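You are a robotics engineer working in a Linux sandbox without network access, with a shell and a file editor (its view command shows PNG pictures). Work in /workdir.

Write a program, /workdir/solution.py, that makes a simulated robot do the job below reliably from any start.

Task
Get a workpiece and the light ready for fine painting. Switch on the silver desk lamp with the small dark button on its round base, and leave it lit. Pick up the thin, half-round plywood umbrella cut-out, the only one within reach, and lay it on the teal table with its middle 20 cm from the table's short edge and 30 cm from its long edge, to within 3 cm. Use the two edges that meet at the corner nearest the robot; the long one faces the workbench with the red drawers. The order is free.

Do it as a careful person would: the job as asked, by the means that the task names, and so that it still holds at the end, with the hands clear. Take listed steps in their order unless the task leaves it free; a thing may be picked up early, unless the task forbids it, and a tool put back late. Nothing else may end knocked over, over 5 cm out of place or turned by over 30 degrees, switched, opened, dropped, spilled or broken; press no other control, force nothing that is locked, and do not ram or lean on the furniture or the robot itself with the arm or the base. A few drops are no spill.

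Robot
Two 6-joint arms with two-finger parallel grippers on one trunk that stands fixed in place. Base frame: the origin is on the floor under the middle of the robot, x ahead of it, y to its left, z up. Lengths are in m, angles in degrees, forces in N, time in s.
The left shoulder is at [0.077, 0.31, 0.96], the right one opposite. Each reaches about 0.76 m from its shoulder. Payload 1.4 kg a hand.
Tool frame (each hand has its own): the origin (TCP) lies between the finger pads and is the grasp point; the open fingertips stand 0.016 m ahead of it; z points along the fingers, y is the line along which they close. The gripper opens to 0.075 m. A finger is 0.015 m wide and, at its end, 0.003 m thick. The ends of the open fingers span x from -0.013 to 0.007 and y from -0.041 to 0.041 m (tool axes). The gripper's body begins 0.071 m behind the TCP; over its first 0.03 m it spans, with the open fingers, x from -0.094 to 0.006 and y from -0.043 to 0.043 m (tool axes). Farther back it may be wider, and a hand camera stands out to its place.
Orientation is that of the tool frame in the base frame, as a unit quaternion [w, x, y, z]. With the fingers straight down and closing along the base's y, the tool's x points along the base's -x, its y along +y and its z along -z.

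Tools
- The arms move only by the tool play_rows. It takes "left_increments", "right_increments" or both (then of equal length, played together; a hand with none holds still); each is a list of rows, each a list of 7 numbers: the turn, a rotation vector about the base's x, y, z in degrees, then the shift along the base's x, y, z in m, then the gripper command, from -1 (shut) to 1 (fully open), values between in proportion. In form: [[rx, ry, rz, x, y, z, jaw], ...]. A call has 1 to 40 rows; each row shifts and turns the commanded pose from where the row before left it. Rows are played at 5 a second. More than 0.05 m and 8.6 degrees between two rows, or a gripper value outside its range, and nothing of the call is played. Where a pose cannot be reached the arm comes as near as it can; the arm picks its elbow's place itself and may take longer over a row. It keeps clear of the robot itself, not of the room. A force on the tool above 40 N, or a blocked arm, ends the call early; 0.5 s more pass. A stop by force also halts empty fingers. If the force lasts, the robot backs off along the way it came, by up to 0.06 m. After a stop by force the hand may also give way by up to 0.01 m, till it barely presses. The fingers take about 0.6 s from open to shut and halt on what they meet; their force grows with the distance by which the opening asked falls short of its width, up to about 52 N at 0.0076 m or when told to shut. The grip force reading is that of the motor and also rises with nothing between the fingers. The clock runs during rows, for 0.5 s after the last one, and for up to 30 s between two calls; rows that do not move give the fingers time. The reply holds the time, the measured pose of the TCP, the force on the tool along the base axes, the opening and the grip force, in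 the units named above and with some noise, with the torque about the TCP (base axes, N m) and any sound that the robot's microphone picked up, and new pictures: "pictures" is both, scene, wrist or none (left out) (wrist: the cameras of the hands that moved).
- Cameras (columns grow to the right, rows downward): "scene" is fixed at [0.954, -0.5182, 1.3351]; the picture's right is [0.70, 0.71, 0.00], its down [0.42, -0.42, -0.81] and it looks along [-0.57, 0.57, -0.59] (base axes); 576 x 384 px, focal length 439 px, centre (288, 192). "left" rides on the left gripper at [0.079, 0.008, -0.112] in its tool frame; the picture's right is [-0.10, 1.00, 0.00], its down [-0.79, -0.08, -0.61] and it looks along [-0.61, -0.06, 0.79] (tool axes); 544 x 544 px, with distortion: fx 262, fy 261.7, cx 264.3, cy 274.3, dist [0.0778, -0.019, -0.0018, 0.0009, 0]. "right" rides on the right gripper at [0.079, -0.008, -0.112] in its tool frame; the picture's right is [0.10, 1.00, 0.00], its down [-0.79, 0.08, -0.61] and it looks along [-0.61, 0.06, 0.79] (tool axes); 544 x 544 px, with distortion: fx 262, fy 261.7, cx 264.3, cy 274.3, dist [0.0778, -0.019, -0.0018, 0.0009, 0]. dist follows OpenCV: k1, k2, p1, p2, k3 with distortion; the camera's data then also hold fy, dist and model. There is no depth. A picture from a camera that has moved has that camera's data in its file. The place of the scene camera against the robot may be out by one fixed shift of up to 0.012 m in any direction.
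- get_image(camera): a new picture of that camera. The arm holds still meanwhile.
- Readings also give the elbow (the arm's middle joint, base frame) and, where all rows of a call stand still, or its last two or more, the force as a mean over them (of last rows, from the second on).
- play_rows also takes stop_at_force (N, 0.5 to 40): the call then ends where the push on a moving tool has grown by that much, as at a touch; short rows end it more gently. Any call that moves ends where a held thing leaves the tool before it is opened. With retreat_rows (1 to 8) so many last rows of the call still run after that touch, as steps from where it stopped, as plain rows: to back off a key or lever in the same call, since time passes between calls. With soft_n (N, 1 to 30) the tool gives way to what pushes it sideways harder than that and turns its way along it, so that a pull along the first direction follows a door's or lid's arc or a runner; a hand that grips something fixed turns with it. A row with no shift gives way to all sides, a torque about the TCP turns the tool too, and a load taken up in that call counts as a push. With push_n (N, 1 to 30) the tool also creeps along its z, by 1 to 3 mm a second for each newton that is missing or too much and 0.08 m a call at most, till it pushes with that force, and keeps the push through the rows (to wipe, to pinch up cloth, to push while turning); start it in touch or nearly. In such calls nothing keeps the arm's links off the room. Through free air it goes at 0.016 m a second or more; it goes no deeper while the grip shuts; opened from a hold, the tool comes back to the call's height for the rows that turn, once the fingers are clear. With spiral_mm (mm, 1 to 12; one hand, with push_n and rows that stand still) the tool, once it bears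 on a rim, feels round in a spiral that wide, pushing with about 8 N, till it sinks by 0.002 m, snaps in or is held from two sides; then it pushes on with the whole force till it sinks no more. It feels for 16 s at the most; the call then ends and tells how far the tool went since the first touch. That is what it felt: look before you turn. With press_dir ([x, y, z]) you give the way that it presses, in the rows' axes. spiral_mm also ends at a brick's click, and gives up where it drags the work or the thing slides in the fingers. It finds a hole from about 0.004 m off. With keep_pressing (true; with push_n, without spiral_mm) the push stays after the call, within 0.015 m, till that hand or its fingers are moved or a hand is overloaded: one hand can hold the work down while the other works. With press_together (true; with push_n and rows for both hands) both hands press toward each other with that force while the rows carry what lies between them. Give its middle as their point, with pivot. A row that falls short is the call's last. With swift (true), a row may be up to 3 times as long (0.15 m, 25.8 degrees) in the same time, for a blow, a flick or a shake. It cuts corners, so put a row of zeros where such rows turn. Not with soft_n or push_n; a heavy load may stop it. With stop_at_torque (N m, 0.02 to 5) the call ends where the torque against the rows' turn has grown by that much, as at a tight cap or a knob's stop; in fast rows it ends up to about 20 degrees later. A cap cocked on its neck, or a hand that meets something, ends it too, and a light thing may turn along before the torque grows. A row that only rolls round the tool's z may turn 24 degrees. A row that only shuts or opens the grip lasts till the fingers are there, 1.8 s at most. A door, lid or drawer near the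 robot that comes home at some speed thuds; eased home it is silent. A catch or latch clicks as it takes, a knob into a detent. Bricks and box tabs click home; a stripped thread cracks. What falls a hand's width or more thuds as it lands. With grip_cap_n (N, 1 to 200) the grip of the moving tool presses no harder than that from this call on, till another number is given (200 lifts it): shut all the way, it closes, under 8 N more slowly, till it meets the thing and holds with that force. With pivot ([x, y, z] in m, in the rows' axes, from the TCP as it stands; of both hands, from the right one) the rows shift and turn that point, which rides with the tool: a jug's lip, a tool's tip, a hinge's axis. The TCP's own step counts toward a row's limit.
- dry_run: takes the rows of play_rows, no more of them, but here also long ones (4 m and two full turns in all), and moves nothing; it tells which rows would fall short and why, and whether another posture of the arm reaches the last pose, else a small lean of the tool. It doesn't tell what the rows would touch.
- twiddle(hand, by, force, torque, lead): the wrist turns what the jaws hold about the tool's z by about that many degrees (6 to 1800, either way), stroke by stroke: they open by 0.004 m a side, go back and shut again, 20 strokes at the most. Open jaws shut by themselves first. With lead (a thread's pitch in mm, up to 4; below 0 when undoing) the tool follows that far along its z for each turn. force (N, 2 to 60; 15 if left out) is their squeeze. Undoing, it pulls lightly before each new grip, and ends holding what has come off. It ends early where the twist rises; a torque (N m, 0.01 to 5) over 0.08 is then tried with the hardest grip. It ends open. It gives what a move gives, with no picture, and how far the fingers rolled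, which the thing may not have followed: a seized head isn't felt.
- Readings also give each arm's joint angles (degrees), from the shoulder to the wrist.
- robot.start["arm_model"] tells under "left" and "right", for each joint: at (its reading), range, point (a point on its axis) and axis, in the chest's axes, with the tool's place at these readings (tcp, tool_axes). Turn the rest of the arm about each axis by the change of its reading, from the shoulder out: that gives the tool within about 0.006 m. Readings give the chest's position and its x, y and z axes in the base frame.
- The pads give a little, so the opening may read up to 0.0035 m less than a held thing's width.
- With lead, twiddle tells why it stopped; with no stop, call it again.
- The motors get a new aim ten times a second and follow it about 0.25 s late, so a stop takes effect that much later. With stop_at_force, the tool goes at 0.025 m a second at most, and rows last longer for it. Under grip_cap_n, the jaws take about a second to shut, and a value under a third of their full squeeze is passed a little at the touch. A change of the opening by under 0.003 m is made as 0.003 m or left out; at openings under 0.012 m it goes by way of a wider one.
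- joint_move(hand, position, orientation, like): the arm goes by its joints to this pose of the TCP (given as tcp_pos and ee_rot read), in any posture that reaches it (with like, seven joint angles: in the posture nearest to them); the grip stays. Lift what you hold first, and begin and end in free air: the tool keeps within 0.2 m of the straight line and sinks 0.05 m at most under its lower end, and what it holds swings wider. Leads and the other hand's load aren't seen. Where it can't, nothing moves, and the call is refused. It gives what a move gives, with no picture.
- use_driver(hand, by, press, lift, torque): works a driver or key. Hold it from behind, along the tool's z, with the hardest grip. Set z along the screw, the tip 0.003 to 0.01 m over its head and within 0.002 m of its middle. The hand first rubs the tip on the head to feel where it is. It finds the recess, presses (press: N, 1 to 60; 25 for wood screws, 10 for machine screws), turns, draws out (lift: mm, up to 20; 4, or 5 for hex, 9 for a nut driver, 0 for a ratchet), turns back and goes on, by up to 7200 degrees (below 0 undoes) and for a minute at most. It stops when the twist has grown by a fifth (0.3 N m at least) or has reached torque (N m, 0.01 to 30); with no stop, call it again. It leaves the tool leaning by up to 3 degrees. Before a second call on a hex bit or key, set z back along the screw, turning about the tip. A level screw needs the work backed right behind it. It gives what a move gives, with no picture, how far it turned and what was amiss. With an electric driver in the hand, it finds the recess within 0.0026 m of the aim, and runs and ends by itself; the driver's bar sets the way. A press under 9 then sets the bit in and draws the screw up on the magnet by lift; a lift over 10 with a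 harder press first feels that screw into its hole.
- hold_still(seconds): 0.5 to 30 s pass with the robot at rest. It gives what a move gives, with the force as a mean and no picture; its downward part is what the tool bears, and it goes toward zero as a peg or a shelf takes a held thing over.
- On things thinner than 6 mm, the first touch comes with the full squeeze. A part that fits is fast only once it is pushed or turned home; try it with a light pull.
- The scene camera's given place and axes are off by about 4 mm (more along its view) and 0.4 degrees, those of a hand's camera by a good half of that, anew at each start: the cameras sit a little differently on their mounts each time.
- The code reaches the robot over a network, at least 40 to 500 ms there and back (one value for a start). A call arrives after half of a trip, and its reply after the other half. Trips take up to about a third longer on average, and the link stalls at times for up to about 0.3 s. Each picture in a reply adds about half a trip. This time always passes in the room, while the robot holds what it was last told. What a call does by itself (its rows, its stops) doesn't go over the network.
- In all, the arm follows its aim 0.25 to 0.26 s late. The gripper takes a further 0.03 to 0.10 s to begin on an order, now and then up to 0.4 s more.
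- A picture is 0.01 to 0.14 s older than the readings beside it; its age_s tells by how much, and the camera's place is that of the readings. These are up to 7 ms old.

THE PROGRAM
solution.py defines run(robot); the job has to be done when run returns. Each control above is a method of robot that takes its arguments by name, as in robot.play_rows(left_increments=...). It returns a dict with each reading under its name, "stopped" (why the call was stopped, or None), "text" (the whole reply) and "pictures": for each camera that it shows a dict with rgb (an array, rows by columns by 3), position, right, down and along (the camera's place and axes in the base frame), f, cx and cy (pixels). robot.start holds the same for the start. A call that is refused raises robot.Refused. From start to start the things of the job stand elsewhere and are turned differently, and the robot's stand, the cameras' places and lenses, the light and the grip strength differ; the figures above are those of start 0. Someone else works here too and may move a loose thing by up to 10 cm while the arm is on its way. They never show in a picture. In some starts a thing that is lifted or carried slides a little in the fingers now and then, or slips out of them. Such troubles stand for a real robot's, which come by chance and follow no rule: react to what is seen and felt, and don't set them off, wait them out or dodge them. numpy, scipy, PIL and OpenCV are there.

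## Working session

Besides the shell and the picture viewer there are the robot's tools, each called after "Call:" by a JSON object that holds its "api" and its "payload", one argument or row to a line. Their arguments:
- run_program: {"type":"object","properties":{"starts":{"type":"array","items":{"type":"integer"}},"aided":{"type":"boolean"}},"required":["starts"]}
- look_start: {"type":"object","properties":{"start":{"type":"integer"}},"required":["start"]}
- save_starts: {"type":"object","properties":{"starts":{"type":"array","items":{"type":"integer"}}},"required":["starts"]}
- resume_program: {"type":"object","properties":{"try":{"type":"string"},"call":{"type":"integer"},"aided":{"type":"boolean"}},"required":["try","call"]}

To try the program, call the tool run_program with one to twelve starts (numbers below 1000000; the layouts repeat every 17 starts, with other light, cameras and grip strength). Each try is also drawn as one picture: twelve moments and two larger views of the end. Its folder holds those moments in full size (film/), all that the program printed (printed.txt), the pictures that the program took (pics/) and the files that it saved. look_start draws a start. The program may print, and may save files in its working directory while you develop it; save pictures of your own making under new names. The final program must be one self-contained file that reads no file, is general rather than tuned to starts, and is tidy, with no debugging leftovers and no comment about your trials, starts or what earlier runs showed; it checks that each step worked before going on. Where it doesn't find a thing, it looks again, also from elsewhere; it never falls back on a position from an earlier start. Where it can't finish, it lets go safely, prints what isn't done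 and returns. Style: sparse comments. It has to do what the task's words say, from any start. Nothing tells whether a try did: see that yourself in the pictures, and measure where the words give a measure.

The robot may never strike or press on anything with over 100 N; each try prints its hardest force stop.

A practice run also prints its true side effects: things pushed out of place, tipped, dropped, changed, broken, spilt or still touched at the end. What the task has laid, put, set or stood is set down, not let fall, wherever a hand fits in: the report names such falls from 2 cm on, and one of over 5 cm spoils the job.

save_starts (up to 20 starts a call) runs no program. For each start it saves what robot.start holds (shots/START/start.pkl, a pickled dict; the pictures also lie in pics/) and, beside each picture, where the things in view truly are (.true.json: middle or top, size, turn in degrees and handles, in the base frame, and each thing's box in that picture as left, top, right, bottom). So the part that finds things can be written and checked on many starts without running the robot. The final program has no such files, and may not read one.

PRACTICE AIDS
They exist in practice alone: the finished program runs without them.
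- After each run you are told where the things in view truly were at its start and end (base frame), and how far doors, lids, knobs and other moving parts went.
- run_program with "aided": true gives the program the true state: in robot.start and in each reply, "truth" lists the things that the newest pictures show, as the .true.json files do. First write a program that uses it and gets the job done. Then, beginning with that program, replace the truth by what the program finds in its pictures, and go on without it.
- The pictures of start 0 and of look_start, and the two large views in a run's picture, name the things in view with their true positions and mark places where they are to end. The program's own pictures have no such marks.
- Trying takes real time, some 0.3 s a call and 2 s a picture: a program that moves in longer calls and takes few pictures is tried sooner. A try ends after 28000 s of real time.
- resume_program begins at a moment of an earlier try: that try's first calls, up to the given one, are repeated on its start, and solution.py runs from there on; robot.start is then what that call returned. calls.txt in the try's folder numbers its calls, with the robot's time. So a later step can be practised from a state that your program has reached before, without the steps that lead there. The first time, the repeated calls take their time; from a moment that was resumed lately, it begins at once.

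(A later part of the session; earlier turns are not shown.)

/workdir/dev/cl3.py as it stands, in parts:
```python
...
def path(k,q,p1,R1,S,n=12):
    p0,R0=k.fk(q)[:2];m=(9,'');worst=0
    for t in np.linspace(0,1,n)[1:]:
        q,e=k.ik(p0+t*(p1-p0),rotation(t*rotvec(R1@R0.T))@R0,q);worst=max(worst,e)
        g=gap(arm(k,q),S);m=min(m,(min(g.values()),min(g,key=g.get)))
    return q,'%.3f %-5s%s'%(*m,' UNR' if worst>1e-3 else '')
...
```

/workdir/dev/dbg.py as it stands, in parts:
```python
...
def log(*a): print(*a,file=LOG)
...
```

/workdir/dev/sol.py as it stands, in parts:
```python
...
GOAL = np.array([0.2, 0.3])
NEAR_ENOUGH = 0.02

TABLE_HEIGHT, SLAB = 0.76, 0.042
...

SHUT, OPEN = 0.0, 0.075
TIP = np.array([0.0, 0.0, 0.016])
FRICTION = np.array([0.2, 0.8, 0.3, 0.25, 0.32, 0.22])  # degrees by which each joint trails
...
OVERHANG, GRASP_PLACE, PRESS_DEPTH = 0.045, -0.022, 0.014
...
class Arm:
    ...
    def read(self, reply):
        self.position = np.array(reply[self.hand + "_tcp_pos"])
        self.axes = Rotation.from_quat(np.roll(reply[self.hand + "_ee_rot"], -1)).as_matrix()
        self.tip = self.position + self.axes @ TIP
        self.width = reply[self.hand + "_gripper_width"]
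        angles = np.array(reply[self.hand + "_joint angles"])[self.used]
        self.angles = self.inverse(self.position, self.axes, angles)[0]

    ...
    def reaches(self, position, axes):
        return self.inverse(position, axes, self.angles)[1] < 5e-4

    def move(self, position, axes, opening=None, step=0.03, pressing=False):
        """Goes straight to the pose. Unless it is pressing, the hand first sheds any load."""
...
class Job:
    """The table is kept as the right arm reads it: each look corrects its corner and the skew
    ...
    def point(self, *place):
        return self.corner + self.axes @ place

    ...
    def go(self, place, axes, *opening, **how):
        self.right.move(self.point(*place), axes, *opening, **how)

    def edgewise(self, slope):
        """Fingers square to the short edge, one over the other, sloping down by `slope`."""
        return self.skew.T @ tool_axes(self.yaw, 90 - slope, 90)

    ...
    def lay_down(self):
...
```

```bash
cd /workdir; sed -n 380,760p dev/sol.py
```

```text
        for share in np.linspace(0, 1, n + 1):
            pose = start + share * shift, rotation(share * turn) @ turned
            angles, miss = self.inverse(*pose, path[-1])
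            if miss > 0.012:
                raise Trouble(f"the {self.hand} hand cannot reach")
            path.append(angles)
        path = np.array(path[1:])
        aims = []
        for angles, way in zip(path[1:], np.clip(np.diff(path, axis=0) / 0.1, -1, 1)):
            self.lag = way + (1 - np.abs(way)) * self.lag
            if not aims:
                aims.append(path[0] + self.lag * FRICTION)
            aims.append(angles + self.lag * FRICTION)
        openings = np.linspace(self.opening, self.opening if opening is None else opening, n + 1)
        self.target = position, axes
        text = self.play([self.forward(aim + self.sag)[:2] for aim in aims], openings)
        if not pressing:
            if norm(self.position - position) > 0.025:
                raise Trouble(f"the {self.hand} hand is held up")
            self.sag = np.clip(self.sag + 0.6 * (path[-1] - self.angles), -1, 1)
        return text

    def move_tip(self, point, axes, **how):
        return self.move(point - axes @ TIP, axes, **how)

    def play(self, poses, openings):
        rows, text = [], ""
        for (position, axes), opening in zip(poses, openings):
            turn, shift = np.degrees(rotvec(axes @ self.command[1].T)), position - self.command[0]
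            n = int(max(norm(turn) / 8, norm(shift) / 0.045)) + 1
            rows += [np.r_[turn / n, shift / n, 2 * opening / OPEN - 1].tolist()] * n
            self.command = position, axes
        rows += [[0.0] * 6 + rows[-1][6:]] * (2 if openings[-1] == self.opening else 4)
        self.opening = openings[-1]
        for first in range(0, len(rows), 40):
            reply = self.robot.play_rows(**{self.hand + "_increments": rows[first:first + 40]})
            self.read(reply)
            text += reply["text"]
            if reply["stopped"] or "out of reach" in text:
                self.target = self.command = self.position, self.axes
                self.lag = np.zeros(6)
                raise Trouble(f"the {self.hand} hand stopped: {reply['stopped'] or 'out of reach'}")
        return text


class Job:
    """The table is kept as the right arm reads it: each look corrects its corner and the skew
    between the hand's true and read orientation."""

    def __init__(self, robot):
        self.robot = robot
        self.left, self.right = Arm(robot, "left"), Arm(robot, "right")
        self.yaw, self.axes, self.corner, self.skew = None, None, None, np.eye(3)
        self.middle, self.turned, self.farthest = GOAL, 0.0, 0.0
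        self.holding = False

    def point(self, *place):
        return self.corner + self.axes @ place

    def place(self, point):
        return (point - self.corner) @ self.axes

    def go(self, place, axes, *opening, **how):
        self.right.move(self.point(*place), axes, *opening, **how)

    def edgewise(self, slope):
        """Fingers square to the short edge, one over the other, sloping down by `slope`."""
        return self.skew.T @ tool_axes(self.yaw, 90 - slope, 90)

    def find_table(self):
        views = [View(self.robot.start["pictures"][name]) for name in ("scene", "left", "right")]
        near = np.array([0.3, 0, TABLE_HEIGHT])
        for tilt in (0, 20, 35):
            if tilt:
                self.right.move(self.right.position, tool_axes(tilt, tilt), SHUT)
                views[2] = self.right.view()
            rough = find_edges(views[2], near, np.arange(0.0, 90, 2))[0]
            yaws, edges = zip(*(find_edges(view, near, rough + YAW_DOUBT) for view in views))
            short, long = (max(seen, key=lambda edge: edge[0]) for seen in zip(*edges))
            if min(short[0], long[0]) > 60:
                self.yaw = yaws[0] if sum(edge[0] for edge in edges[0]) > 80 else rough
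                self.axes = table_axes(self.yaw)
                inward = self.axes[:, 0]
                self.corner = long[1] + inward * ((short[1] - long[1]) @ inward)
                return
        raise Trouble("the table's corner is not seen")

    def look(self, around, half):
        """Finds the cut-out and the edges; tells whether the edges were seen."""
        view, hand = self.right.view(), self.right.position
        view.turn(self.skew, hand)
        guesses = [(self.point(*self.middle, THICK), spin(self.yaw + self.turned)),
                   search_cutout(view, self.point(*around, THICK), half)]
        origin, axes, share = max((fit_cutout(view, *guess) for guess in guesses),
                                  key=lambda fit: fit[2])
        level = upright(axes[:, 2])
        if share < 0.5 or norm(rotvec(level @ self.skew)) > np.radians(10):
            raise Trouble("the cut-out is not seen lying flat")
        view.turn(level, hand)
        origin = hand + level @ (origin - hand)
        sides = 2 if self.place(hand)[2] > 0.12 else 1
        yaw, edges = find_edges(view, origin - THICK * UP, self.yaw + YAW_DOUBT, sides)
        middle, seen = self.place(origin)[:2], []
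        for k, (length, point) in enumerate(edges):
            distance = (origin - point) @ table_axes(yaw)[:, k]
            seen.append(length > 40 and abs(distance - middle[k]) < 0.06)
            if seen[k]:
                middle[k] = distance
        straight = spin(self.yaw - yaw if seen[0] else 0)
        self.skew = straight @ level @ self.skew
        self.corner = hand + straight @ (origin - hand) - self.axes @ [*middle, THICK]
        self.middle, self.turned = middle, heading(straight @ level @ axes[:, 0]) - self.yaw
        return all(seen)

    def survey(self):
        found = False
        for place, tilt in LOOKOUTS:
            self.go(place, self.skew.T @ tool_axes(self.yaw, tilt), SHUT)
            try:
                complete = self.look((0.15, 0.38), 0.22)
            except Trouble:
                continue
            found, self.farthest = True, max(self.farthest, self.middle[1])
            if complete:
                break
        if not found:
            raise Trouble("the cut-out is not seen on the table")

    def shape(self):
        """The cut-out's centre of weight on the table, and its outline about that."""
        turn = (self.axes.T @ spin(self.yaw + self.turned))[:2]
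        return self.middle + turn @ WEIGHT, (EDGE - WEIGHT) @ turn.T

    def rim(self, way):
        outline = self.shape()[1]
        along, across = outline @ way, outline @ [way[1], -way[0]]
        return along[(along > 0) & (np.abs(across) < 0.004)].min()

    def stand_off(self):
        return min(self.shape()[0][0] - self.rim(np.array([-1, 0])), -OVERHANG) - 0.03

    def least_slope(self, places):
        for slope in range(14, 32, 2):
            if all(self.right.reaches(self.point(*place), self.edgewise(slope)) for place in places):
                return slope
        return 32

    def way_to_edge(self):
        """The shift that makes the cut-out overhang where the hand can lie flattest."""
        weight = self.shape()[0]
        spots = np.arange(weight[1], max(weight[1], self.farthest) + 0.001, 0.02)
        spot = min(spots, key=lambda w: self.least_slope([(-OVERHANG - 0.03, w, 0.008)]))
        return np.array([max(0.022, self.rim(np.array([-1, 0])) - OVERHANG), spot]) - weight

    def touch(self, shift):
        """Where, and with what tool axes, the fingertips draw the cut-out without turning it."""
        weight, way = self.shape()[0], unit(shift)
        leads = np.arange(max(-0.03, 0.015 - self.rim(-way)), self.rim(way) - 0.015, 0.004)
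        # The hand stays near the edge, clear of the things farther in.
        for lead in sorted(leads, key=lambda d: max(weight[0] + d * way[0], 0.14)
                           + 0.2 * abs(d - 0.014)):
            start = weight + lead * way
            end = start + shift * min(1, (start[0] - 0.02) / max(-shift[0], 1e-3))
            outward = heading(self.point(*start, 0) - self.right.points[0])
            for tilt in (29, 34):
                axes = self.skew.T @ tool_axes(outward - 10, tilt, 100)
                if all(self.right.reaches(self.point(*place, -PRESS_DEPTH) - axes @ TIP, axes)
                       for place in (start, end)):
                    return start, end, axes
        raise Trouble("the cut-out is out of reach")

    def hover(self, shift, height):
        start, _, axes = self.touch(shift)
        point = self.point(*start, 0.03) - (height - 0.03) * axes[:, 2] / -axes[2, 2]
        self.right.move_tip(point, axes, opening=SHUT)
        self.look(self.middle, 0.12)

    def slide(self, shift):
        hand = self.right
        start, end, axes = self.touch(shift)
        hand.move_tip(self.point(*start, 0.016), axes)
        hand.move_tip(self.point(*start, -PRESS_DEPTH), axes, step=0.006, pressing=True)
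        aim = end
        for _ in range(3):
            hand.move_tip(self.point(*aim, -PRESS_DEPTH), axes, step=0.008, pressing=True)
            short = end - self.place(hand.tip)[:2]
            if norm(short) < 0.004:
                break
            aim = aim + short * min(1, 0.015 / norm(short))
        self.middle = self.middle + self.place(hand.tip)[:2] - start
        hand.move(hand.position + 0.03 * UP, hand.axes, step=0.01)

    def bring_to_edge(self):
        for _ in range(8):
            self.hover(self.way_to_edge(), 0.06)
            if self.way_to_edge()[0] > -0.01:
                return
            expected = self.middle
            self.hover(self.way_to_edge(), 0.03)
            if norm(self.middle - expected) < 0.02:
                self.slide(self.way_to_edge())
        raise Trouble("the cut-out does not come to the edge")

    def pick_up(self):
        """Gives the TCP's place against the middle of the held cut-out."""
        self.go((-0.05, self.shape()[0][1], 0.055), self.edgewise(35), SHUT)
        self.look(self.middle, 0.12)
        if self.way_to_edge()[0] < -0.018:
            raise Trouble("the cut-out does not overhang")
        back, w = self.stand_off(), self.shape()[0][1]
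        slope = self.least_slope([(back, w, 0.008), (GRASP_PLACE, w, 0.008)])
        axes = self.edgewise(slope)
        self.go((back, w, 0.04), self.edgewise(slope + 6))
        self.go((back, w, 0.008), axes, OPEN)
        self.go((GRASP_PLACE, w, 0.008), axes, step=0.01)
        # The hand rises as it shuts, so that the far end can stay on the table.
        rise = 0.18 * np.sin(np.radians(slope))
        self.go((GRASP_PLACE, w, 0.008 + rise), axes, SHUT, step=rise / 7.5, pressing=True)
        self.holding = True
        self.check_hold()
        return self.place(self.right.position)[:2] - self.middle

    def check_hold(self):
        self.holding = self.holding and self.right.width > 0.0008
        if not self.holding:
            raise Trouble("the cut-out is not in the fingers")

    def carry(self, grip):
        start, end = self.place(self.right.position)[:2], GOAL + grip - [RELEASE_CREEP, 0]
        for place in (start + 0.15 * (end - start), end):
            slope = self.least_slope([(*place, 0.06)])
            height = 0.17 * np.sin(np.radians(slope)) + 0.022
            self.go((*place, height), self.edgewise(slope), step=0.015)
            self.check_hold()

    def lay_down(self):
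        u, w, _ = self.place(self.right.position)
        self.go((u, w, 0.055), self.edgewise(18), step=0.008)
        self.holding = False
        for back, height, slope, opening in RELEASE:
            axes = self.edgewise(slope)
            point = self.point(u + TIP[2] - back, w, height) + axes[:, 1] * opening / 2
            self.right.move_tip(point, axes, opening=opening, step=0.008, pressing=True)

    def withdraw(self):
        hand = self.right
        if self.holding and hand.width > 0.0008:
            self.lay_down()
        self.holding = False
        if self.place(hand.position)[2] < 0.12:
            hand.move(hand.position - 0.05 * hand.axes[:, 2] + 0.01 * UP, hand.axes)

    def place_cutout(self):
        laid = False
        self.survey()
        for _ in range(8):
            try:
                shift = GOAL - self.middle
                if laid and norm(shift) < 0.06:
                    self.hover(shift, 0.05)
                    self.slide(shift)
                else:
                    laid = False
                    self.bring_to_edge()
                    self.carry(self.pick_up())
                    laid = True
                    self.lay_down()
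            except Trouble as trouble:
                print(f"Trying again: {trouble}.")
            self.withdraw()
            self.survey()
            if laid and norm(GOAL - self.middle) < NEAR_ENOUGH:
                print("The cut-out lies {:.1f} cm from the short edge and {:.1f} cm from the "
                      "long edge.".format(*100 * self.middle))
                return
        raise Trouble("it has not been laid in its place")

    def find_lamp(self):
        for place, tilt in LOOKOUTS:
            self.go(place, self.skew.T @ tool_axes(self.yaw, tilt), SHUT)
            view = self.right.view()
            view.turn(self.skew, self.right.position)
            base = find_lamp_base(view, self.corner, self.axes)
            if base is not None:
                return base, view
        raise Trouble("the lamp is not seen")

    def press_button(self, base, axes, offset):
        hand = self.left
        around = np.array([*base[:2], TABLE_HEIGHT + BUTTON_HEIGHT])
        button = find_button(hand.view(), around, BASE_RADIUS + 0.015)
        for height in (0.055, 0.03):
            hand.move_tip(button + height * UP, axes)
            view = hand.view()
            button = find_button(view, button, 0.025)
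        # Along the line of sight the tip meets the button even if its height is misjudged.
        sight = unit(button - view.position)
        hand.move_tip(button + offset - 0.028 * sight, axes)
        for depth in np.arange(-0.02, 0.04, 0.004):
            point = button + offset + depth * sight
            text = hand.move_tip(point, axes, pressing=True)
            if "click" in text or hand.tip[2] - point[2] > 0.011:
                break
        hand.move(hand.position + 0.03 * UP, hand.axes, step=0.01)

    def switch_lamp(self):
        # The left hand comes from the left and leans that way, clear of the lamp's arm.
        hand, axes = self.left, tool_axes(-81, 24, -80)
        hand.move(hand.position + 0.05 * LEFT, hand.axes, SHUT)
        for offset in np.array([(0, 0, 0), (0, 1, 0), (0, -1, 0), (1, 0, 0), (-1, 0, 0)]):
            base, before = self.find_lamp()
            lookout = base + [0.05, 0.09, 0.125]
            try:
                hand.move_tip(lookout + 0.015 * offset, axes)
                self.press_button(base, axes, 0.005 * offset)
            except Trouble as trouble:
                print(f"Trying again: {trouble}.")
            hand.move_tip(lookout + 0.04 * (LEFT + UP), axes)
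            if lit_since(before, self.right.view()):
                print("The lamp is lit.")
                return
        raise Trouble("it does not come on")


def run(robot):
    job = Job(robot)
    try:
        job.find_table()
    except (Trouble, robot.Refused) as trouble:
        print(f"Not done: the cut-out and the lamp, since {trouble}.")
        return
    for name, step in (("the cut-out", job.place_cutout), ("the lamp", job.switch_lamp)):
        try:
            step()
        except (Trouble, robot.Refused) as trouble:
            print(f"Not done: {name}, since {trouble}.")
```

```bash
cd /workdir; grep -rhi "leant\|left the tool\|slid\b\|slipped" runs/*/*/log.txt runs/*/*/printed.txt runs/*/*/calls.txt 2>/dev/null | sort | uniq -c | sort -rn | head -20; ls runs | tail -8; ls runs/026_*/ | head; cat dev/one.py; cat dev/sm.sh; for r in 024 025 026; do python3 dev/one.py $r; done
```

```text
026_start11
026_start16
026_start200
026_start201
026_start202
026_start203
026_start204
026_start205
runs/026_start11/:
calls.txt
film
film.png
log.txt
pics
printed.txt
q.pkl
solution.py

import sys,glob,re
for d in sorted(glob.glob('/workdir/runs/%03d_start*'%int(sys.argv[1]))):
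    L=open(d+'/log.txt').read().split('\n')
    looks=[l for l in L if 'LOOK' in l]
    sh=[max(eval(re.search(r'share (\[.*?\])',l).group(1))[-2:]) for l in looks]
    tr=[re.search(r'(mid \[.*?\]).*(TRUE \[.*?\])?',l).group(1)+' '+(re.search(r'TRUE \[.*?\]',l).group(0) if 'TRUE' in l else '') for l in looks[-1:]]
    print(d.split('start')[1],*tr,'minshare',min(sh+[9]),'slides',sum('SLIDE' in l for l in L),'picks',sum('PICK_UP' in l for l in L),'press',sum('PRESS_B' in l for l in L),*[l[4:14] for l in L if l.startswith('LIT')],
      *[l.strip()[:150] for l in L if 'Trying' in l or 'Not done' in l or ('TEXT' in l and 'click' not in l) or 'Error' in l],sep=' ')
#!/bin/bash
for d in /workdir/runs/$(printf %03d $1)_start${2:-*}; do echo "== $(basename $d)"; grep -E "LOOK|PRINT|TEXT|LIT|BUTTON [0-9]|Error|SLIDE" $d/log.txt | sed 's/ LOOK //; s/share //; s/edges //; s/, /,/g; s/ False / F /; s/ True / T /' | cut -c1-150; done
1 mid [210 301] TRUE [212 305 1] minshare 0.76 slides 1 picks 1 press 1 True 0.71 
10 mid [208 298] TRUE [210 301 1] minshare 0.71 slides 1 picks 1 press 1 True 0.73 
139 mid [194 298] TRUE [196 300 1] minshare 0.79 slides 1 picks 1 press 1 True 0.76 
2 mid [208 302] TRUE [210 304 1] minshare 0.76 slides 1 picks 1 press 1 True 0.75 
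5 mid [203 303] TRUE [204 304 1] minshare 0.68 slides 3 picks 1 press 1 True 0.77 
7 mid [197 294] TRUE [199 296 1] minshare 0.61 slides 1 picks 1 press 1 True 0.76 
11 mid [192 297] TRUE [194 300 1] minshare 0.7 slides 1 picks 1 press 0 PRINT Trying again: the left hand cannot reach. PRINT Not done: the lamp, since the left hand cannot reach.
12 mid [193 289] TRUE [196 291 1] minshare 0.71 slides 1 picks 1 press 1 True 0.75 
13 mid [207 294] TRUE [209 296 1] minshare 0.8 slides 1 picks 1 press 1 True 0.76 
14 mid [202 299] TRUE [204 300 1] minshare 0.47 slides 2 picks 1 press 1 True 0.76 
146 mid [194 294] TRUE [196 296 1] minshare 0.55 slides 1 picks 1 press 1 True 0.74 
15 mid [213 303] TRUE [215 304 1] minshare 0.77 slides 1 picks 1 press 1 True 0.75 
16 mid [187 295] TRUE [189 297 1] minshare 0.71 slides 1 picks 1 press 0 PRINT Trying again: the left hand cannot reach. PRINT Not done: the lamp, since the left hand cannot reach.
3 mid [192 289] TRUE [194 291 1] minshare 0.8 slides 1 picks 1 press 1 True 0.76 
4 mid [190 302] TRUE [193 304 1] minshare 0.59 slides 2 picks 1 press 1 True 0.74 
6 mid [203 300] TRUE [205 301 1] minshare 0.82 slides 1 picks 1 press 1 True 0.77 
8 mid [191 290] TRUE [193 293 1] minshare 0.75 slides 1 picks 1 press 1 True 0.76 
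9 mid [204 299] TRUE [206 299 1] minshare 0.77 slides 2 picks 1 press 1 True 0.78  PRINT Trying again: the cut-out is not seen lying flat.
11 mid [192 297] TRUE [193 299 1] minshare 0.66 slides 1 picks 1 press 1 True 0.74 
16 mid [189 293] TRUE [191 295 1] minshare 0.72 slides 1 picks 1 press 1 True 0.77 
200 mid [199 294] TRUE [201 296 1] minshare 0.79 slides 1 picks 1 press 1 True 0.75 
201 mid [196 293] TRUE [199 295 1] minshare 0.65 slides 1 picks 1 press 1 True 0.74 
202 mid [218 304] TRUE [220 304 1] minshare 0.75 slides 1 picks 1 press 1 True 0.73 
203 mid [184 292] TRUE [186 294 1] minshare 0.73 slides 1 picks 1 press 1 True 0.77 
204 mid [210 302] TRUE [211 303 1] minshare 0.71 slides 1 picks 1 press 1 True 0.7 [
205 mid [205 297] TRUE [206 299 1] minshare 0.8 slides 1 picks 1 press 1 True 0.72 
```

```bash
cd /workdir; cp dev/sol.py dev/sol_v1.py; python3 - <<'E'
p='dev/sol.py';s=open(p).read()
s=s.replace("NEAR_ENOUGH = 0.02\n","NEAR_ENOUGH = 0.018\n")
s=s.replace("SHUT, OPEN = 0.0, 0.075\n","SHUT, OPEN, EMPTY = 0.0, 0.075, 0.0008\n")
s=s.replace("""        self.go((GRASP_PLACE, w, 0.008 + rise), axes, SHUT, step=rise / 7.5, pressing=True)
        self.holding = True
""","""        self.holding = True
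        self.go((GRASP_PLACE, w, 0.008 + rise), axes, SHUT, step=rise / 7.5, pressing=True)
""")
s=s.replace("self.holding and self.right.width > 0.0008","self.holding and self.right.width > EMPTY")
s=s.replace("""        if self.holding and hand.width > 0.0008:
            self.lay_down()
""","""        if self.holding and hand.width > EMPTY:
            try:
                self.lay_down()
            except Trouble:
                hand.move(hand.position, hand.axes, OPEN)
""")
s=s.replace("""            if all(self.right.reaches(self.point(*place), self.edgewise(slope)) for place in places):
""","""            axes = self.edgewise(slope)
            if all(self.right.reaches(self.point(*place), axes) for place in places):
""")
open(p,'w').write(s)
E
awk 'length>100{print FILENAME": "FNR}' dev/sol.py
cat > solution.py <<'E'
import sys
sys.path.insert(0,'/workdir/dev')
import dbg, sol
dbg.PICS=False
n=[0]
orig=sol.Job.check_hold
def check(j):
    n[0]+=1
    if n[0]==2:
        dbg.log('TEST: fingers opened in mid-carry')
        h=j.right
        h.move(h.position,h.axes,0.06,pressing=True)
        h.move(h.position-0.03*h.axes[:,2],h.axes,0.06,pressing=True)
        h.move(h.position,h.axes,0.0,pressing=True)
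    orig(j)
sol.Job.check_hold=check
run=dbg.run
E
```

```text
(no output)
```

Call:
{"api": "run_program", "payload": {
  "starts": [206,207,208],
  "aided": true
}}

```text
start 206: the program ran to its end; ended at 132 s after 65 calls; force stops 0; side effects: none; picture: runs/027_start206/film.png
truly, at the start (base frame, m): desk lamp switch middle [0.333, 0.143, 0.782], slid to -0.0 (shut 0.0, open 0.002); wooden umbrella middle [0.563, -0.134, 0.761], turned 45.0 degrees; craft table middle [1.426, 0.413, 0.739], turned 45.0 degrees; desk lamp middle [0.395, 0.085, 0.988], turned 80.0 degrees; desk lamp cord middle [0.475, 0.277, 0.768]; desk lamp plug middle [0.553, 0.366, 0.845], turned 45.0 degrees; art brush middle [0.712, -0.114, 0.853], turned 44.0 degrees; art brush middle [0.721, -0.123, 0.853], turned 46.0 degrees
truly, at the end (base frame, m): desk lamp switch middle [0.333, 0.143, 0.782], slid to -0.0 (shut 0.0, open 0.002); wooden umbrella middle [0.536, 0.047, 0.761], turned 44.0 degrees; craft table middle [1.426, 0.413, 0.739], turned 45.0 degrees; desk lamp middle [0.395, 0.085, 0.988], turned 80.0 degrees; desk lamp cord middle [0.475, 0.277, 0.768]; desk lamp plug middle [0.553, 0.366, 0.845], turned 45.0 degrees; art brush middle [0.712, -0.114, 0.853], turned 43.0 degrees; art brush middle [0.721, -0.123, 0.853], turned 47.0 degrees; brush pot middle [0.728, -0.106, 0.818], turned 45.0 degrees; ink pad middle [0.672, -0.248, 0.768], turned 45.0 degrees; glue bottle middle [0.75, 0.254, 0.847], turned 55.0 degrees; water jug middle [0.742, 0.078, 0.865], turned -115.0 degrees
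truly, parts that move: desk lamp switch slides from 0 (shut) to 2 (open) mm: -0 at the start, -0 to 0.8 on the way, -0 at the end
The cut-out lies 21.0 cm from the short edge and 30.1 cm from the long edge.
The lamp is lit.

start 207: the program ran to its end; ended at 139 s after 63 calls; force stops 0; side effects: none; picture: runs/027_start207/film.png
truly, at the start (base frame, m): desk lamp switch middle [0.368, 0.108, 0.782], slid to -0.0 (shut 0.0, open 0.002); wooden umbrella middle [0.6, -0.154, 0.761], turned 45.0 degrees; craft table middle [1.461, 0.377, 0.739], turned 45.0 degrees; desk lamp middle [0.431, 0.05, 0.988], turned 80.0 degrees; desk lamp cord middle [0.511, 0.241, 0.768]; desk lamp plug middle [0.588, 0.331, 0.845], turned 45.0 degrees; art brush middle [0.747, -0.149, 0.853], turned 44.0 degrees; art brush middle [0.756, -0.158, 0.853], turned 46.0 degrees; ink pad middle [0.707, -0.283, 0.768], turned 45.0 degrees; brush pot middle [0.764, -0.142, 0.818], turned 45.0 degrees; water jug middle [0.778, 0.042, 0.865], turned -115.0 degrees; glue bottle middle [0.785, 0.219, 0.847], turned 55.0 degrees
truly, at the end (base frame, m): desk lamp switch middle [0.368, 0.108, 0.782], slid to -0.0 (shut 0.0, open 0.002); wooden umbrella middle [0.567, 0.007, 0.761], turned 37.0 degrees; craft table middle [1.461, 0.377, 0.739], turned 45.0 degrees; desk lamp middle [0.431, 0.05, 0.988], turned 80.0 degrees; desk lamp cord middle [0.511, 0.241, 0.768]; desk lamp plug middle [0.588, 0.331, 0.845], turned 45.0 degrees; art brush middle [0.747, -0.149, 0.853], turned 43.0 degrees; art brush middle [0.756, -0.158, 0.853], turned 47.0 degrees; brush pot middle [0.764, -0.142, 0.818], turned 45.0 degrees; ink pad middle [0.707, -0.283, 0.768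], turned 45.0 degrees; glue bottle middle [0.785, 0.219, 0.847], turned 55.0 degrees; water jug middle [0.778, 0.042, 0.865], turned -115.0 degrees
truly, parts that move: desk lamp switch slides from 0 (shut) to 2 (open) mm: -0 at the start, -0 to 1.4 on the way, -0 at the end
The cut-out lies 20.4 cm from the short edge and 30.2 cm from the long edge.
The lamp is lit.

start 208: the program ran to its end; ended at 104 s after 61 calls; force stops 0; side effects: none; picture: runs/027_start208/film.png
truly, at the start (base frame, m): desk lamp switch middle [0.368, 0.108, 0.782], slid to -0.0 (shut 0.0, open 0.002); wooden umbrella middle [0.592, -0.17, 0.761], turned 45.0 degrees; craft table middle [1.461, 0.377, 0.739], turned 45.0 degrees; desk lamp middle [0.431, 0.05, 0.988], turned 80.0 degrees; desk lamp cord middle [0.511, 0.241, 0.768]; desk lamp plug middle [0.588, 0.331, 0.845], turned 45.0 degrees; art brush middle [0.747, -0.149, 0.853], turned 44.0 degrees; art brush middle [0.756, -0.158, 0.853], turned 46.0 degrees; ink pad middle [0.707, -0.283, 0.768], turned 45.0 degrees; brush pot middle [0.764, -0.142, 0.818], turned 45.0 degrees; glue bottle middle [0.785, 0.219, 0.847], turned 55.0 degrees
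truly, at the end (base frame, m): desk lamp switch middle [0.368, 0.108, 0.782], slid to -0.0 (shut 0.0, open 0.002); wooden umbrella middle [0.558, 0.019, 0.761], turned 40.0 degrees; craft table middle [1.461, 0.377, 0.739], turned 45.0 degrees; desk lamp middle [0.431, 0.05, 0.988], turned 80.0 degrees; desk lamp cord middle [0.511, 0.241, 0.768]; desk lamp plug middle [0.588, 0.331, 0.845], turned 45.0 degrees; art brush middle [0.747, -0.149, 0.853], turned 43.0 degrees; art brush middle [0.756, -0.158, 0.853], turned 47.0 degrees; brush pot middle [0.764, -0.142, 0.818], turned 45.0 degrees; ink pad middle [0.707, -0.283, 0.768], turned 45.0 degrees; glue bottle middle [0.785, 0.219, 0.847], turned 55.0 degrees; water jug middle [0.778, 0.042, 0.865], turned -115.0 degrees; ball of twine middle [0.764, 0.382, 0.795], turned 45.0 degrees
truly, parts that move: desk lamp switch slides from 0 (shut) to 2 (open) mm: -0 at the start, -0 to 0.8 on the way, -0 at the end
The cut-out lies 20.6 cm from the short edge and 28.8 cm from the long edge.
The lamp is lit.
```

```bash
cd /workdir; python3 dev/one.py 27; grep -A14 TEST runs/027_start206/log.txt | cut -c1-200; grep -A8 TEST runs/027_start208/log.txt | cut -c1-200
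```

```text
206 mid [210 301] TRUE [212 303 1] minshare 0.53 slides 2 picks 1 press 1 True 0.72 
207 mid [204 302] TRUE [206 303 1] minshare 0.75 slides 2 picks 1 press 1 True 0.73 
208 mid [206 288] TRUE [208 289 1] minshare 0.69 slides 2 picks 1 press 1 True 0.74 
TEST: fingers opened in mid-carry
   34 r at [-0 391 65] err [-1 -1 -0] rot [0.  0.2 0.3] F [0.3, -0.3, -3.4] w 0.0600 sag [ 0.  -0.2 -0.5  0.5 -0.3 -0.1] P 
   35 r at [-28 392 75] err [2 1 1] rot [ 0.1 -0.3 -0. ] F [0.7, -0.1, -3.6] w 0.0600 sag [ 0.  -0.2 -0.5  0.5 -0.3 -0.1] P 
   36 r at [-27 392 74] err [1 -1 -1] rot [-0.  -0.   0.2] F [-1.3, 0.8, 0.8] w 0.0021 sag [ 0.  -0.2 -0.5  0.5 -0.3 -0.1] P 
   37 r at [122 301 62] err [-1 0 -1] rot [0.2 0.2 0.2] F [-2.4, -1.1, 2.7] w 0.0020 sag [ 0.1 -0.4 -0.5  0.6 -0.1 -0.2]  
LAY_DOWN 
   38 r at [124 301 60] err [2 -0 5] rot [ 0.2 -1.1  0.3] F [-0.3, -0.5, 0.4] w 0.0020 sag [ 0.  -0.2 -0.4  1.  -0.  -0. ]  
   39 r at [127 301 54] err [-1 -0 -2] rot [ 0.1  0.5 -0.2] F [0.7, -0.7, -3.1] w 0.0200 sag [ 0.  -0.2 -0.4  1.  -0.  -0. ] P 
   40 r at [130 301 49] err [-1 -0 -1] rot [-0.4  0.3  0. ] F [0.9, -0.9, -2.4] w 0.0399 sag [ 0.  -0.2 -0.4  1.  -0.  -0. ] P 
   41 r at [134 301 43] err [-1 -1 -0] rot [-0.3  0.2 -0. ] F [-3.2, -0.9, 1.7] w 0.0600 sag [ 0.  -0.2 -0.4  1.  -0.  -0. ] P 
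   42 r at [124 301 37] err [0 -0 2] rot [ 0.1 -0.1 -0.1] F [3.2, 2.4, -3.0] w 0.0600 sag [ 0.  -0.2 -0.4  1.  -0.  -0. ] P 
   43 r at [98 300 36] err [-1 -1 1] rot [-0.1  0.4  0.3] F [3.5, 1.2, -2.3] w 0.0600 sag [ 0.  -0.2 -0.4  1.  -0.  -0. ] P 
WITHDRAW 
   44 r at [66 299 85] err [2 -1 2] rot [-0.1 -0.2  0.2] F [1.8, 2.0, -2.0] w 0.0600 sag [-0.2 -0.1 -0.2  0.6 -0.1 -0. ]  
SURVEY 
TEST: fingers opened in mid-carry
   31 r at [-4 421 64] err [-1 1 0] rot [-0.2 -0.2 -0.3] F [1.7, -0.1, -2.2] w 0.0598 sag [ 0.1 -0.1  0.  -0.8  0.   0.5] P 
   32 r at [-34 421 71] err [-0 -1 -0] rot [ 0.1  0.  -0.1] F [1.3, 0.2, -1.6] w 0.0598 sag [ 0.1 -0.1  0.  -0.8  0.   0.5] P 
   33 r at [-33 421 71] err [0 -0 0] rot [ 0.1  0.1 -0.2] F [1.5, -0.1, 0.4] w 0.0024 sag [ 0.1 -0.1  0.  -0.8  0.   0.5] P 
   34 r at [119 297 62] err [-1 -2 -1] rot [ 0.3 -0.1  0.1] F [-1.9, -1.3, 2.5] w 0.0024 sag [ 0.  -0.3 -0.1 -0.2  0.   0.3]  
LAY_DOWN 
   35 r at [120 298 56] err [1 0 1] rot [ 0.1 -0.3  0. ] F [0.7, -0.7, 0.3] w 0.0024 sag [-0.  -0.4  0.  -0.1  0.   0.3]  
   36 r at [123 299 57] err [-1 1 1] rot [ 0.2 -0.1 -0.4] F [0.0, 0.3, -2.4] w 0.0202 sag [-0.  -0.4  0.  -0.1  0.   0.3] P 
   37 r at [127 298 52] err [-0 1 1] rot [ 0.2 -0.  -0.2] F [-0.4, 0.2, -3.4] w 0.0403 sag [-0.  -0.4  0.  -0.1  0.   0.3] P 
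```

View /workdir/runs/027_start208/film.png

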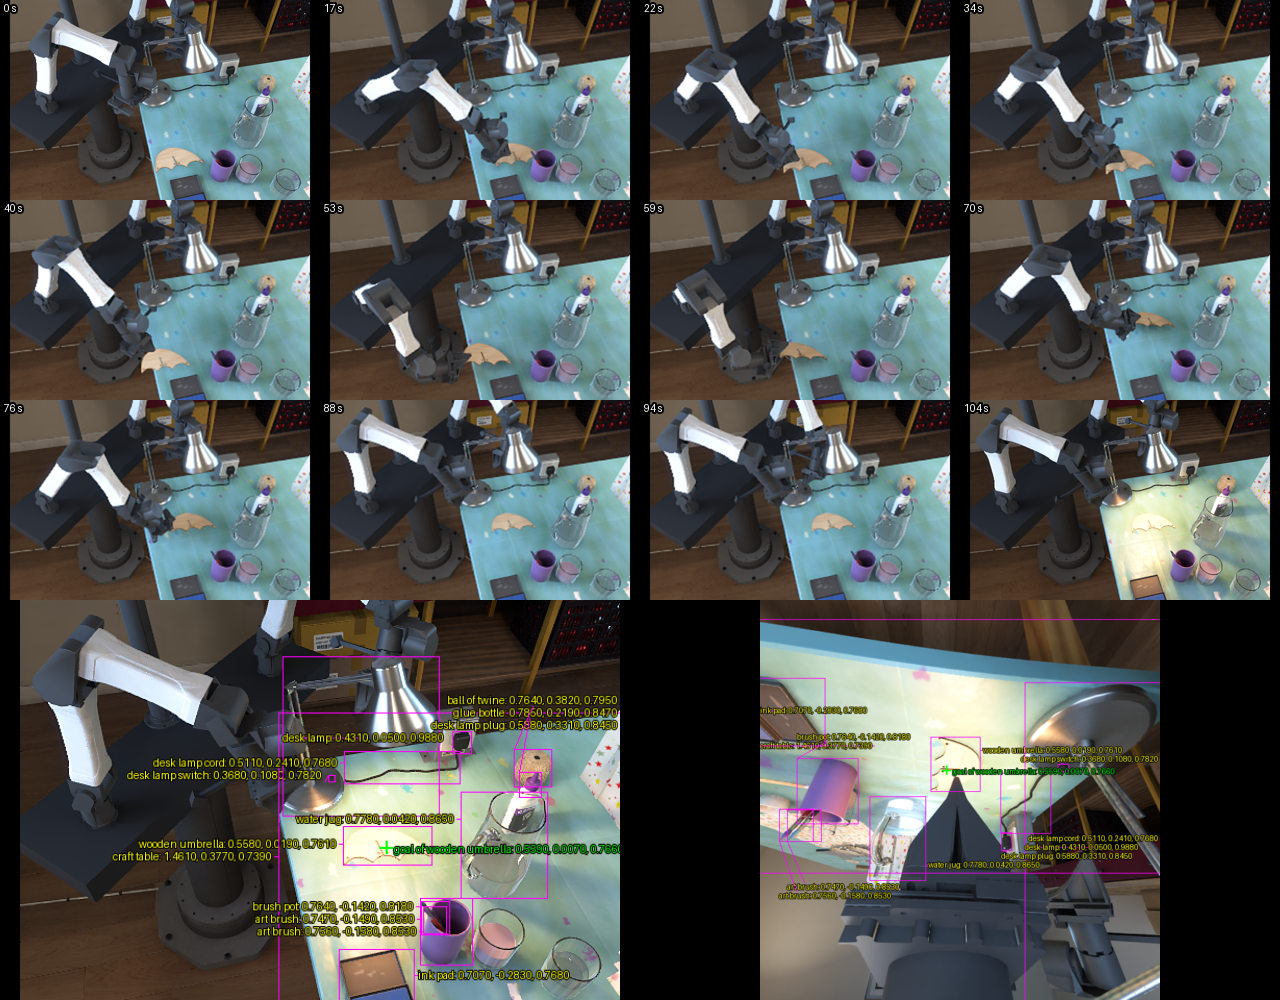

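```bash
cd /workdir; cat > solution.py <<'E'
import sys
sys.path.insert(0,'/workdir/dev')
import dbg, sol, numpy as np
dbg.PICS=False
n=[0]
orig=sol.Job.check_hold
def check(j):
    n[0]+=1
    when=2+int(j.robot.start['right_tcp_pos'][0]*1e4)%2
    if n[0]==when:
        dbg.log('TEST: fingers opened in mid-carry',when)
        h=j.right
        if when==3: h.move(h.position+j.axes@[-0.05,0.04,0],h.axes,pressing=True)
        h.move(h.position+[0,0,0.01],j.edgewise(38),0.06,pressing=True)
        h.move(h.position-0.05*h.axes[:,2],h.axes,0.06,pressing=True)
        h.move(h.position,h.axes,0.0,pressing=True)
    orig(j)
sol.Job.check_hold=check
run=dbg.run
E
```

```text
(no output)
```

Call:
{"api": "run_program", "payload": {
  "starts": [209,210,211,212],
  "aided": true
}}

```text
start 209: the program ran to its end; ended at 131 s after 74 calls; force stops 0; side effects: none; picture: runs/028_start209/film.png
truly, at the start (base frame, m): desk lamp switch middle [0.332, 0.144, 0.782], slid to -0.0 (shut 0.0, open 0.002); wooden umbrella middle [0.559, -0.127, 0.761], turned 45.0 degrees; craft table middle [1.426, 0.413, 0.739], turned 45.0 degrees; desk lamp middle [0.395, 0.085, 0.988], turned 80.0 degrees; desk lamp cord middle [0.475, 0.277, 0.768]; desk lamp plug middle [0.553, 0.366, 0.845], turned 45.0 degrees; art brush middle [0.712, -0.114, 0.853], turned 44.0 degrees; art brush middle [0.721, -0.123, 0.853], turned 46.0 degrees; brush pot middle [0.728, -0.106, 0.818], turned 45.0 degrees; water jug middle [0.742, 0.078, 0.865], turned -115.0 degrees; glue bottle middle [0.75, 0.255, 0.847], turned 55.0 degrees; ink pad middle [0.672, -0.248, 0.768], turned 45.0 degrees
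truly, at the end (base frame, m): desk lamp switch middle [0.332, 0.144, 0.782], slid to -0.0 (shut 0.0, open 0.002); wooden umbrella middle [0.541, 0.051, 0.761], turned 44.0 degrees; craft table middle [1.426, 0.413, 0.739], turned 45.0 degrees; desk lamp middle [0.395, 0.085, 0.988], turned 80.0 degrees; desk lamp cord middle [0.475, 0.277, 0.768]; desk lamp plug middle [0.553, 0.366, 0.845], turned 45.0 degrees; art brush middle [0.712, -0.114, 0.853], turned 43.0 degrees; art brush middle [0.721, -0.123, 0.853], turned 47.0 degrees; brush pot middle [0.728, -0.106, 0.818], turned 45.0 degrees; ink pad middle [0.672, -0.248, 0.768], turned 45.0 degrees; glue bottle middle [0.75, 0.255, 0.847], turned 55.0 degrees; water jug middle [0.742, 0.078, 0.865], turned -115.0 degrees; ball of twine middle [0.728, 0.417, 0.795], turned 45.0 degrees
truly, parts that move: desk lamp switch slides from 0 (shut) to 2 (open) mm: -0 at the start, -0 to 0.8 on the way, -0 at the end
Trying again: the cut-out is not in the fingers.
The cut-out lies 21.6 cm from the short edge and 30.2 cm from the long edge.
The lamp is lit.

start 210: the program ran to its end; ended at 55 s after 35 calls; force stops 0; side effects: none; picture: runs/028_start210/film.png
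truly, at the start (base frame, m): desk lamp switch middle [0.333, 0.143, 0.782], slid to -0.0 (shut 0.0, open 0.002); wooden umbrella middle [0.593, -0.103, 0.761], turned 45.0 degrees; craft table middle [1.426, 0.413, 0.739], turned 45.0 degrees; desk lamp middle [0.395, 0.085, 0.988], turned 80.0 degrees; desk lamp cord middle [0.475, 0.277, 0.768]; desk lamp plug middle [0.553, 0.366, 0.845], turned 45.0 degrees; water jug middle [0.742, 0.078, 0.865], turned -115.0 degrees; glue bottle middle [0.75, 0.254, 0.847], turned 55.0 degrees; ball of twine middle [0.728, 0.417, 0.795], turned 45.0 degrees; art brush middle [0.712, -0.114, 0.853], turned 44.0 degrees; art brush middle [0.721, -0.123, 0.853], turned 46.0 degrees; brush pot middle [0.728, -0.106, 0.818], turned 45.0 degrees
truly, at the end (base frame, m): desk lamp switch middle [0.333, 0.143, 0.782], slid to -0.0 (shut 0.0, open 0.002); wooden umbrella middle [0.509, -0.088, 0.761], turned 45.0 degrees; craft table middle [1.426, 0.413, 0.739], turned 45.0 degrees; desk lamp middle [0.395, 0.085, 0.988], turned 80.0 degrees; desk lamp cord middle [0.475, 0.277, 0.768]; desk lamp plug middle [0.553, 0.366, 0.845], turned 45.0 degrees; art brush middle [0.712, -0.114, 0.853], turned 44.0 degrees; art brush middle [0.721, -0.123, 0.853], turned 46.0 degrees; glue bottle middle [0.75, 0.254, 0.847], turned 55.0 degrees; brush pot middle [0.728, -0.106, 0.818], turned 45.0 degrees; ink pad middle [0.672, -0.248, 0.768], turned 45.0 degrees; water jug middle [0.742, 0.078, 0.865], turned -115.0 degrees; ball of twine middle [0.728, 0.417, 0.795], turned 45.0 degrees
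truly, parts that move: desk lamp switch slides from 0 (shut) to 2 (open) mm: -0 at the start, -0 to 2 on the way, -0 at the end
Trying again: the cut-out is not seen lying flat.
Not done: the cut-out, since the cut-out is not seen on the table.
The lamp is lit.

start 211: the program ran to its end; ended at 140 s after 73 calls; force stops 0; side effects: none; picture: runs/028_start211/film.png
truly, at the start (base frame, m): desk lamp switch middle [0.368, 0.108, 0.782], slid to -0.0 (shut 0.0, open 0.002); wooden umbrella middle [0.597, -0.199, 0.761], turned 45.0 degrees; craft table middle [1.461, 0.377, 0.739], turned 45.0 degrees; desk lamp middle [0.431, 0.05, 0.988], turned 80.0 degrees; desk lamp cord middle [0.511, 0.241, 0.768]; desk lamp plug middle [0.588, 0.331, 0.845], turned 45.0 degrees; art brush middle [0.747, -0.149, 0.853], turned 44.0 degrees; art brush middle [0.756, -0.158, 0.853], turned 46.0 degrees; ink pad middle [0.707, -0.283, 0.768], turned 45.0 degrees; brush pot middle [0.764, -0.142, 0.818], turned 45.0 degrees; water jug middle [0.778, 0.042, 0.865], turned -115.0 degrees; glue bottle middle [0.785, 0.219, 0.847], turned 55.0 degrees
truly, at the end (base frame, m): desk lamp switch middle [0.368, 0.108, 0.782], slid to -0.0 (shut 0.0, open 0.002); wooden umbrella middle [0.553, -0.003, 0.761], turned 40.0 degrees; craft table middle [1.461, 0.377, 0.739], turned 45.0 degrees; desk lamp middle [0.431, 0.05, 0.988], turned 80.0 degrees; desk lamp cord middle [0.511, 0.241, 0.768]; desk lamp plug middle [0.588, 0.331, 0.845], turned 45.0 degrees; art brush middle [0.747, -0.149, 0.853], turned 43.0 degrees; art brush middle [0.756, -0.158, 0.853], turned 47.0 degrees; brush pot middle [0.764, -0.142, 0.818], turned 45.0 degrees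; ink pad middle [0.707, -0.283, 0.768], turned 45.0 degrees; glue bottle middle [0.785, 0.219, 0.847], turned 55.0 degrees; water jug middle [0.778, 0.042, 0.865], turned -115.0 degrees
truly, parts that move: desk lamp switch slides from 0 (shut) to 2 (open) mm: -0 at the start, -0 to 1.8 on the way, -0 at the end
Trying again: the cut-out is not in the fingers.
The cut-out lies 18.7 cm from the short edge and 29.7 cm from the long edge.
The lamp is lit.

start 212: the program ran to its end; ended at 151 s after 79 calls; force stops 0; side effects: none; picture: runs/028_start212/film.png
truly, at the start (base frame, m): desk lamp switch middle [0.333, 0.143, 0.782], slid to -0.0 (shut 0.0, open 0.002); wooden umbrella middle [0.552, -0.163, 0.761], turned 45.0 degrees; craft table middle [1.426, 0.413, 0.739], turned 45.0 degrees; desk lamp cord middle [0.475, 0.277, 0.768]; desk lamp plug middle [0.553, 0.366, 0.845], turned 45.0 degrees; desk lamp middle [0.395, 0.085, 0.988], turned 80.0 degrees; glue bottle middle [0.75, 0.254, 0.847], turned 55.0 degrees; ball of twine middle [0.728, 0.417, 0.795], turned 45.0 degrees; water jug middle [0.742, 0.078, 0.865], turned -115.0 degrees
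truly, at the end (base frame, m): desk lamp switch middle [0.333, 0.143, 0.782], slid to -0.0 (shut 0.0, open 0.002); wooden umbrella middle [0.52, 0.038, 0.761], turned 42.0 degrees; craft table middle [1.426, 0.413, 0.739], turned 45.0 degrees; desk lamp middle [0.395, 0.085, 0.988], turned 80.0 degrees; desk lamp cord middle [0.475, 0.277, 0.768]; desk lamp plug middle [0.553, 0.366, 0.845], turned 45.0 degrees; art brush middle [0.712, -0.114, 0.853], turned 43.0 degrees; art brush middle [0.721, -0.123, 0.853], turned 47.0 degrees; brush pot middle [0.728, -0.106, 0.818], turned 45.0 degrees; ink pad middle [0.672, -0.248, 0.768], turned 45.0 degrees; glue bottle middle [0.75, 0.254, 0.847], turned 55.0 degrees; water jug middle [0.742, 0.078, 0.865], turned -115.0 degrees
truly, parts that move: desk lamp switch slides from 0 (shut) to 2 (open) mm: -0 at the start, -0 to 1.7 on the way, -0 at the end
Trying again: the cut-out is not in the fingers.
The cut-out lies 19.2 cm from the short edge and 29.7 cm from the long edge.
The lamp is lit.
```

```bash
cd /workdir; cut -c1-210 runs/028_start210/log.txt | head -50; ls runs/028_start210/pics
```

```text
TABLE yaw 44.6 [-8 -10 0]
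SURVEY 
    1 r at [-32 300 192] err [-2 -0 2] rot [ 0.   0.2 -0.1] F [1.7, 2.1, 0.5] w 0.0000 sag [ 0.   0.2  0.1 -0.4  0.1 -0. ]  
 LOOK 2 share [0.0, 0.98] edges [538, 77] True mid [145 453] y0.0 TRUE [146 450 1] y0.0 t0 skew [ 1.  -0.2 -2. ] dc [3 2 -6]
    3 r at [104 439 71] err [-1 -0 -4] rot [-0.2 -0.1  0.2] F [-4.1, -0.7, 0.7] w 0.0000 sag [ 0.   0.1 -0.2  0.1  0.   0.1]  
 LOOK 4 share [0.92, 0.92] edges [209] True mid [145 443] y0.6 TRUE [146 450 1] y0.0 t0 skew [ 2.1  0.2 -1.1] dc [5 2 -6]
    5 r at [117 435 43] err [-1 -4 -1] rot [-0.   0.4  0.2] F [-4.0, -1.8, 1.0] w 0.0000 sag [-0.1  0.2 -0.4  0.   0.   0.1]  
 LOOK 6 share [0.03, 0.6] edges [135] True mid [102 373] y-8.2 TRUE [97 380 1] y0.0 t0 skew [  0.8  -1.4 -10. ] dc [9 -1 -5]
    7 r at [61 367 77] err [2 2 2] rot [ 0.  -0.6 -0.1] F [3.0, 1.1, -2.2] w 0.0000 sag [-0.1  0.2 -0.3  0.1 -0.1  0. ]  
PRINT Trying again: the cut-out is not seen lying flat.
WITHDRAW 
    9 r at [40 361 132] err [1 2 2] rot [ 0.3 -0.4 -0.2] F [3.3, 1.6, -0.3] w 0.0000 sag [ 0.   0.3 -0.4  0.4  0.   0. ]  
SURVEY 
   10 r at [-31 299 190] err [-1 -1 -0] rot [-0.2  0.3 -0.1] F [1.2, -0.8, -2.2] w 0.0000 sag [-0.1  0.3 -0.3  0.2 -0.  -0.1]  
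   12 r at [-1 330 167] err [-1 0 -3] rot [-0.3  0.5  0.1] F [-4.2, -1.7, -1.3] w 0.0000 sag [ 0.   0.1 -0.4  0.1 -0.   0. ]  
   14 r at [-58 259 206] err [2 -1 6] rot [ 0.5 -0.4  0.2] F [2.9, 0.3, 1.4] w 0.0000 sag [-0.   0.2  0.2 -0.2  0.2  0. ]  
PRINT Not done: the cut-out, since the cut-out is not seen on the table.
   16 l at [277 110 190] err [2 1 1] rot [0.1 0.1 0.5] F [5.1, -1.0, 1.2] w 0.0000 sag [ 0.1 -0.4  0.8 -0.4 -0.1 -0.2]  
   17 r at [-30 300 187] err [0 -0 -3] rot [-0.4  0.4 -0. ] F [-3.2, -1.3, -0.8] w 0.0000 sag [-0.1 -0.2  0.3 -0.2  0.  -0. ]  
BASE [102 117 0]
   19 l at [203 80 139] err [-1 -3 -1] rot [ 0.3 -0.2 -0.4] F [3.9, -0.1, -0.1] w 0.0000 sag [ 0.1 -0.1  0.3 -0.3 -0.2  0.1]  
PRESS_BUTTON 
 BUTTON 20 [-4 2 -1]
   21 l at [128 85 99] err [-2 2 1] rot [-0.1 -0.1 -0.2] F [3.8, -1.0, -0.7] w 0.0000 sag [-0.2 -0.1  0.4 -0.2 -0.2 -0.2]  
 BUTTON 22 [-5 -0 -1]
   23 l at [128 81 71] err [-0 -2 -2] rot [0.1 0.6 0.3] F [-0.1, -0.1, 1.1] w 0.0000 sag [-0.1 -0.3  0.2 -0.2 -0.2 -0.2]  
 BUTTON 24 [-5 2 -1]
   25 l at [126 65 67] err [1 -0 2] rot [ 0.  -0.2 -0. ] F [3.3, -0.8, -1.0] w 0.0000 sag [-0.  -0.1  0.3 -0.3 -0.2 -0.2]  
   26 l at [125 67 56] err [-1 -3 -4] rot [ 0.1  0.6 -0.2] F [-2.8, 1.8, 0.4] w 0.0000 sag [-0.  -0.1  0.3 -0.3 -0.2 -0.2] P 
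   27 l at [126 70 53] err [-1 -3 -3] rot [ 0.   0.3 -0.2] F [-2.5, 1.3, 0.5] w 0.0000 sag [-0.  -0.1  0.3 -0.3 -0.2 -0.2] P 
   28 l at [127 73 50] err [-1 -2 -3] rot [ 0.   0.2 -0.2] F [-2.8, -0.1, 1.4] w 0.0000 sag [-0.  -0.1  0.3 -0.3 -0.2 -0.2] P 
   29 l at [127 76 47] err [-1 -2 -2] rot [ 0.   0.3 -0.2] F [-3.0, 1.5, 1.6] w 0.0000 sag [-0.  -0.1  0.3 -0.3 -0.2 -0.2] P 
   30 l at [127 78 44] err [-2 -2 -2] rot [ 0.   0.3 -0.2] F [-3.2, 0.5, 0.8] w 0.0000 sag [-0.  -0.1  0.3 -0.3 -0.2 -0.2] P 
   31 l at [128 79 42] err [-1 -3 -1] rot [ 0.   0.3 -0.2] F [-3.2, 1.9, 1.4] w 0.0000 sag [-0.  -0.1  0.3 -0.3 -0.2 -0.2] P 
   TEXT 32 ['heard: click']
   32 l at [128 79 40] err [-2 -5 -0] rot [ 0.1  0.7 -0.2] F [-4.6, 2.5, 3.4] w 0.0000 sag [-0.  -0.1  0.3 -0.3 -0.2 -0.2] P 
   33 l at [128 79 72] err [0 -0 2] rot [-0.1 -0.2  0. ] F [0.6, 0.9, -2.7] w 0.0000 sag [ 0.   0.2  0.1 -0.3 -0.2 -0.1]  
   34 l at [233 53 176] err [1 -1 -4] rot [0.1 0.5 0.1] F [-3.6, -1.1, -0.8] w 0.0000 sag [ 0.1 -0.1 -0.  -0.2 -0.2 -0.1]  
LIT True 0.77 [0.09 0.18 0.27 0.29]
PRINT The lamp is lit.
000_left.json
000_left.png
000_right.json
000_right.png
000_scene.json
000_scene.png
002_right.json
002_right.png
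005_right.json
005_right.png
007_right.json
007_right.png
010_right.json
010_right.png
014_right.json
014_right.png
016_right.json
016_right.png
019_right.json
019_right.png
022_right.json
022_right.png
025_left.json
025_left.png
027_left.json
027_left.png
029_left.json
029_left.png
043_right.json
043_right.png
```

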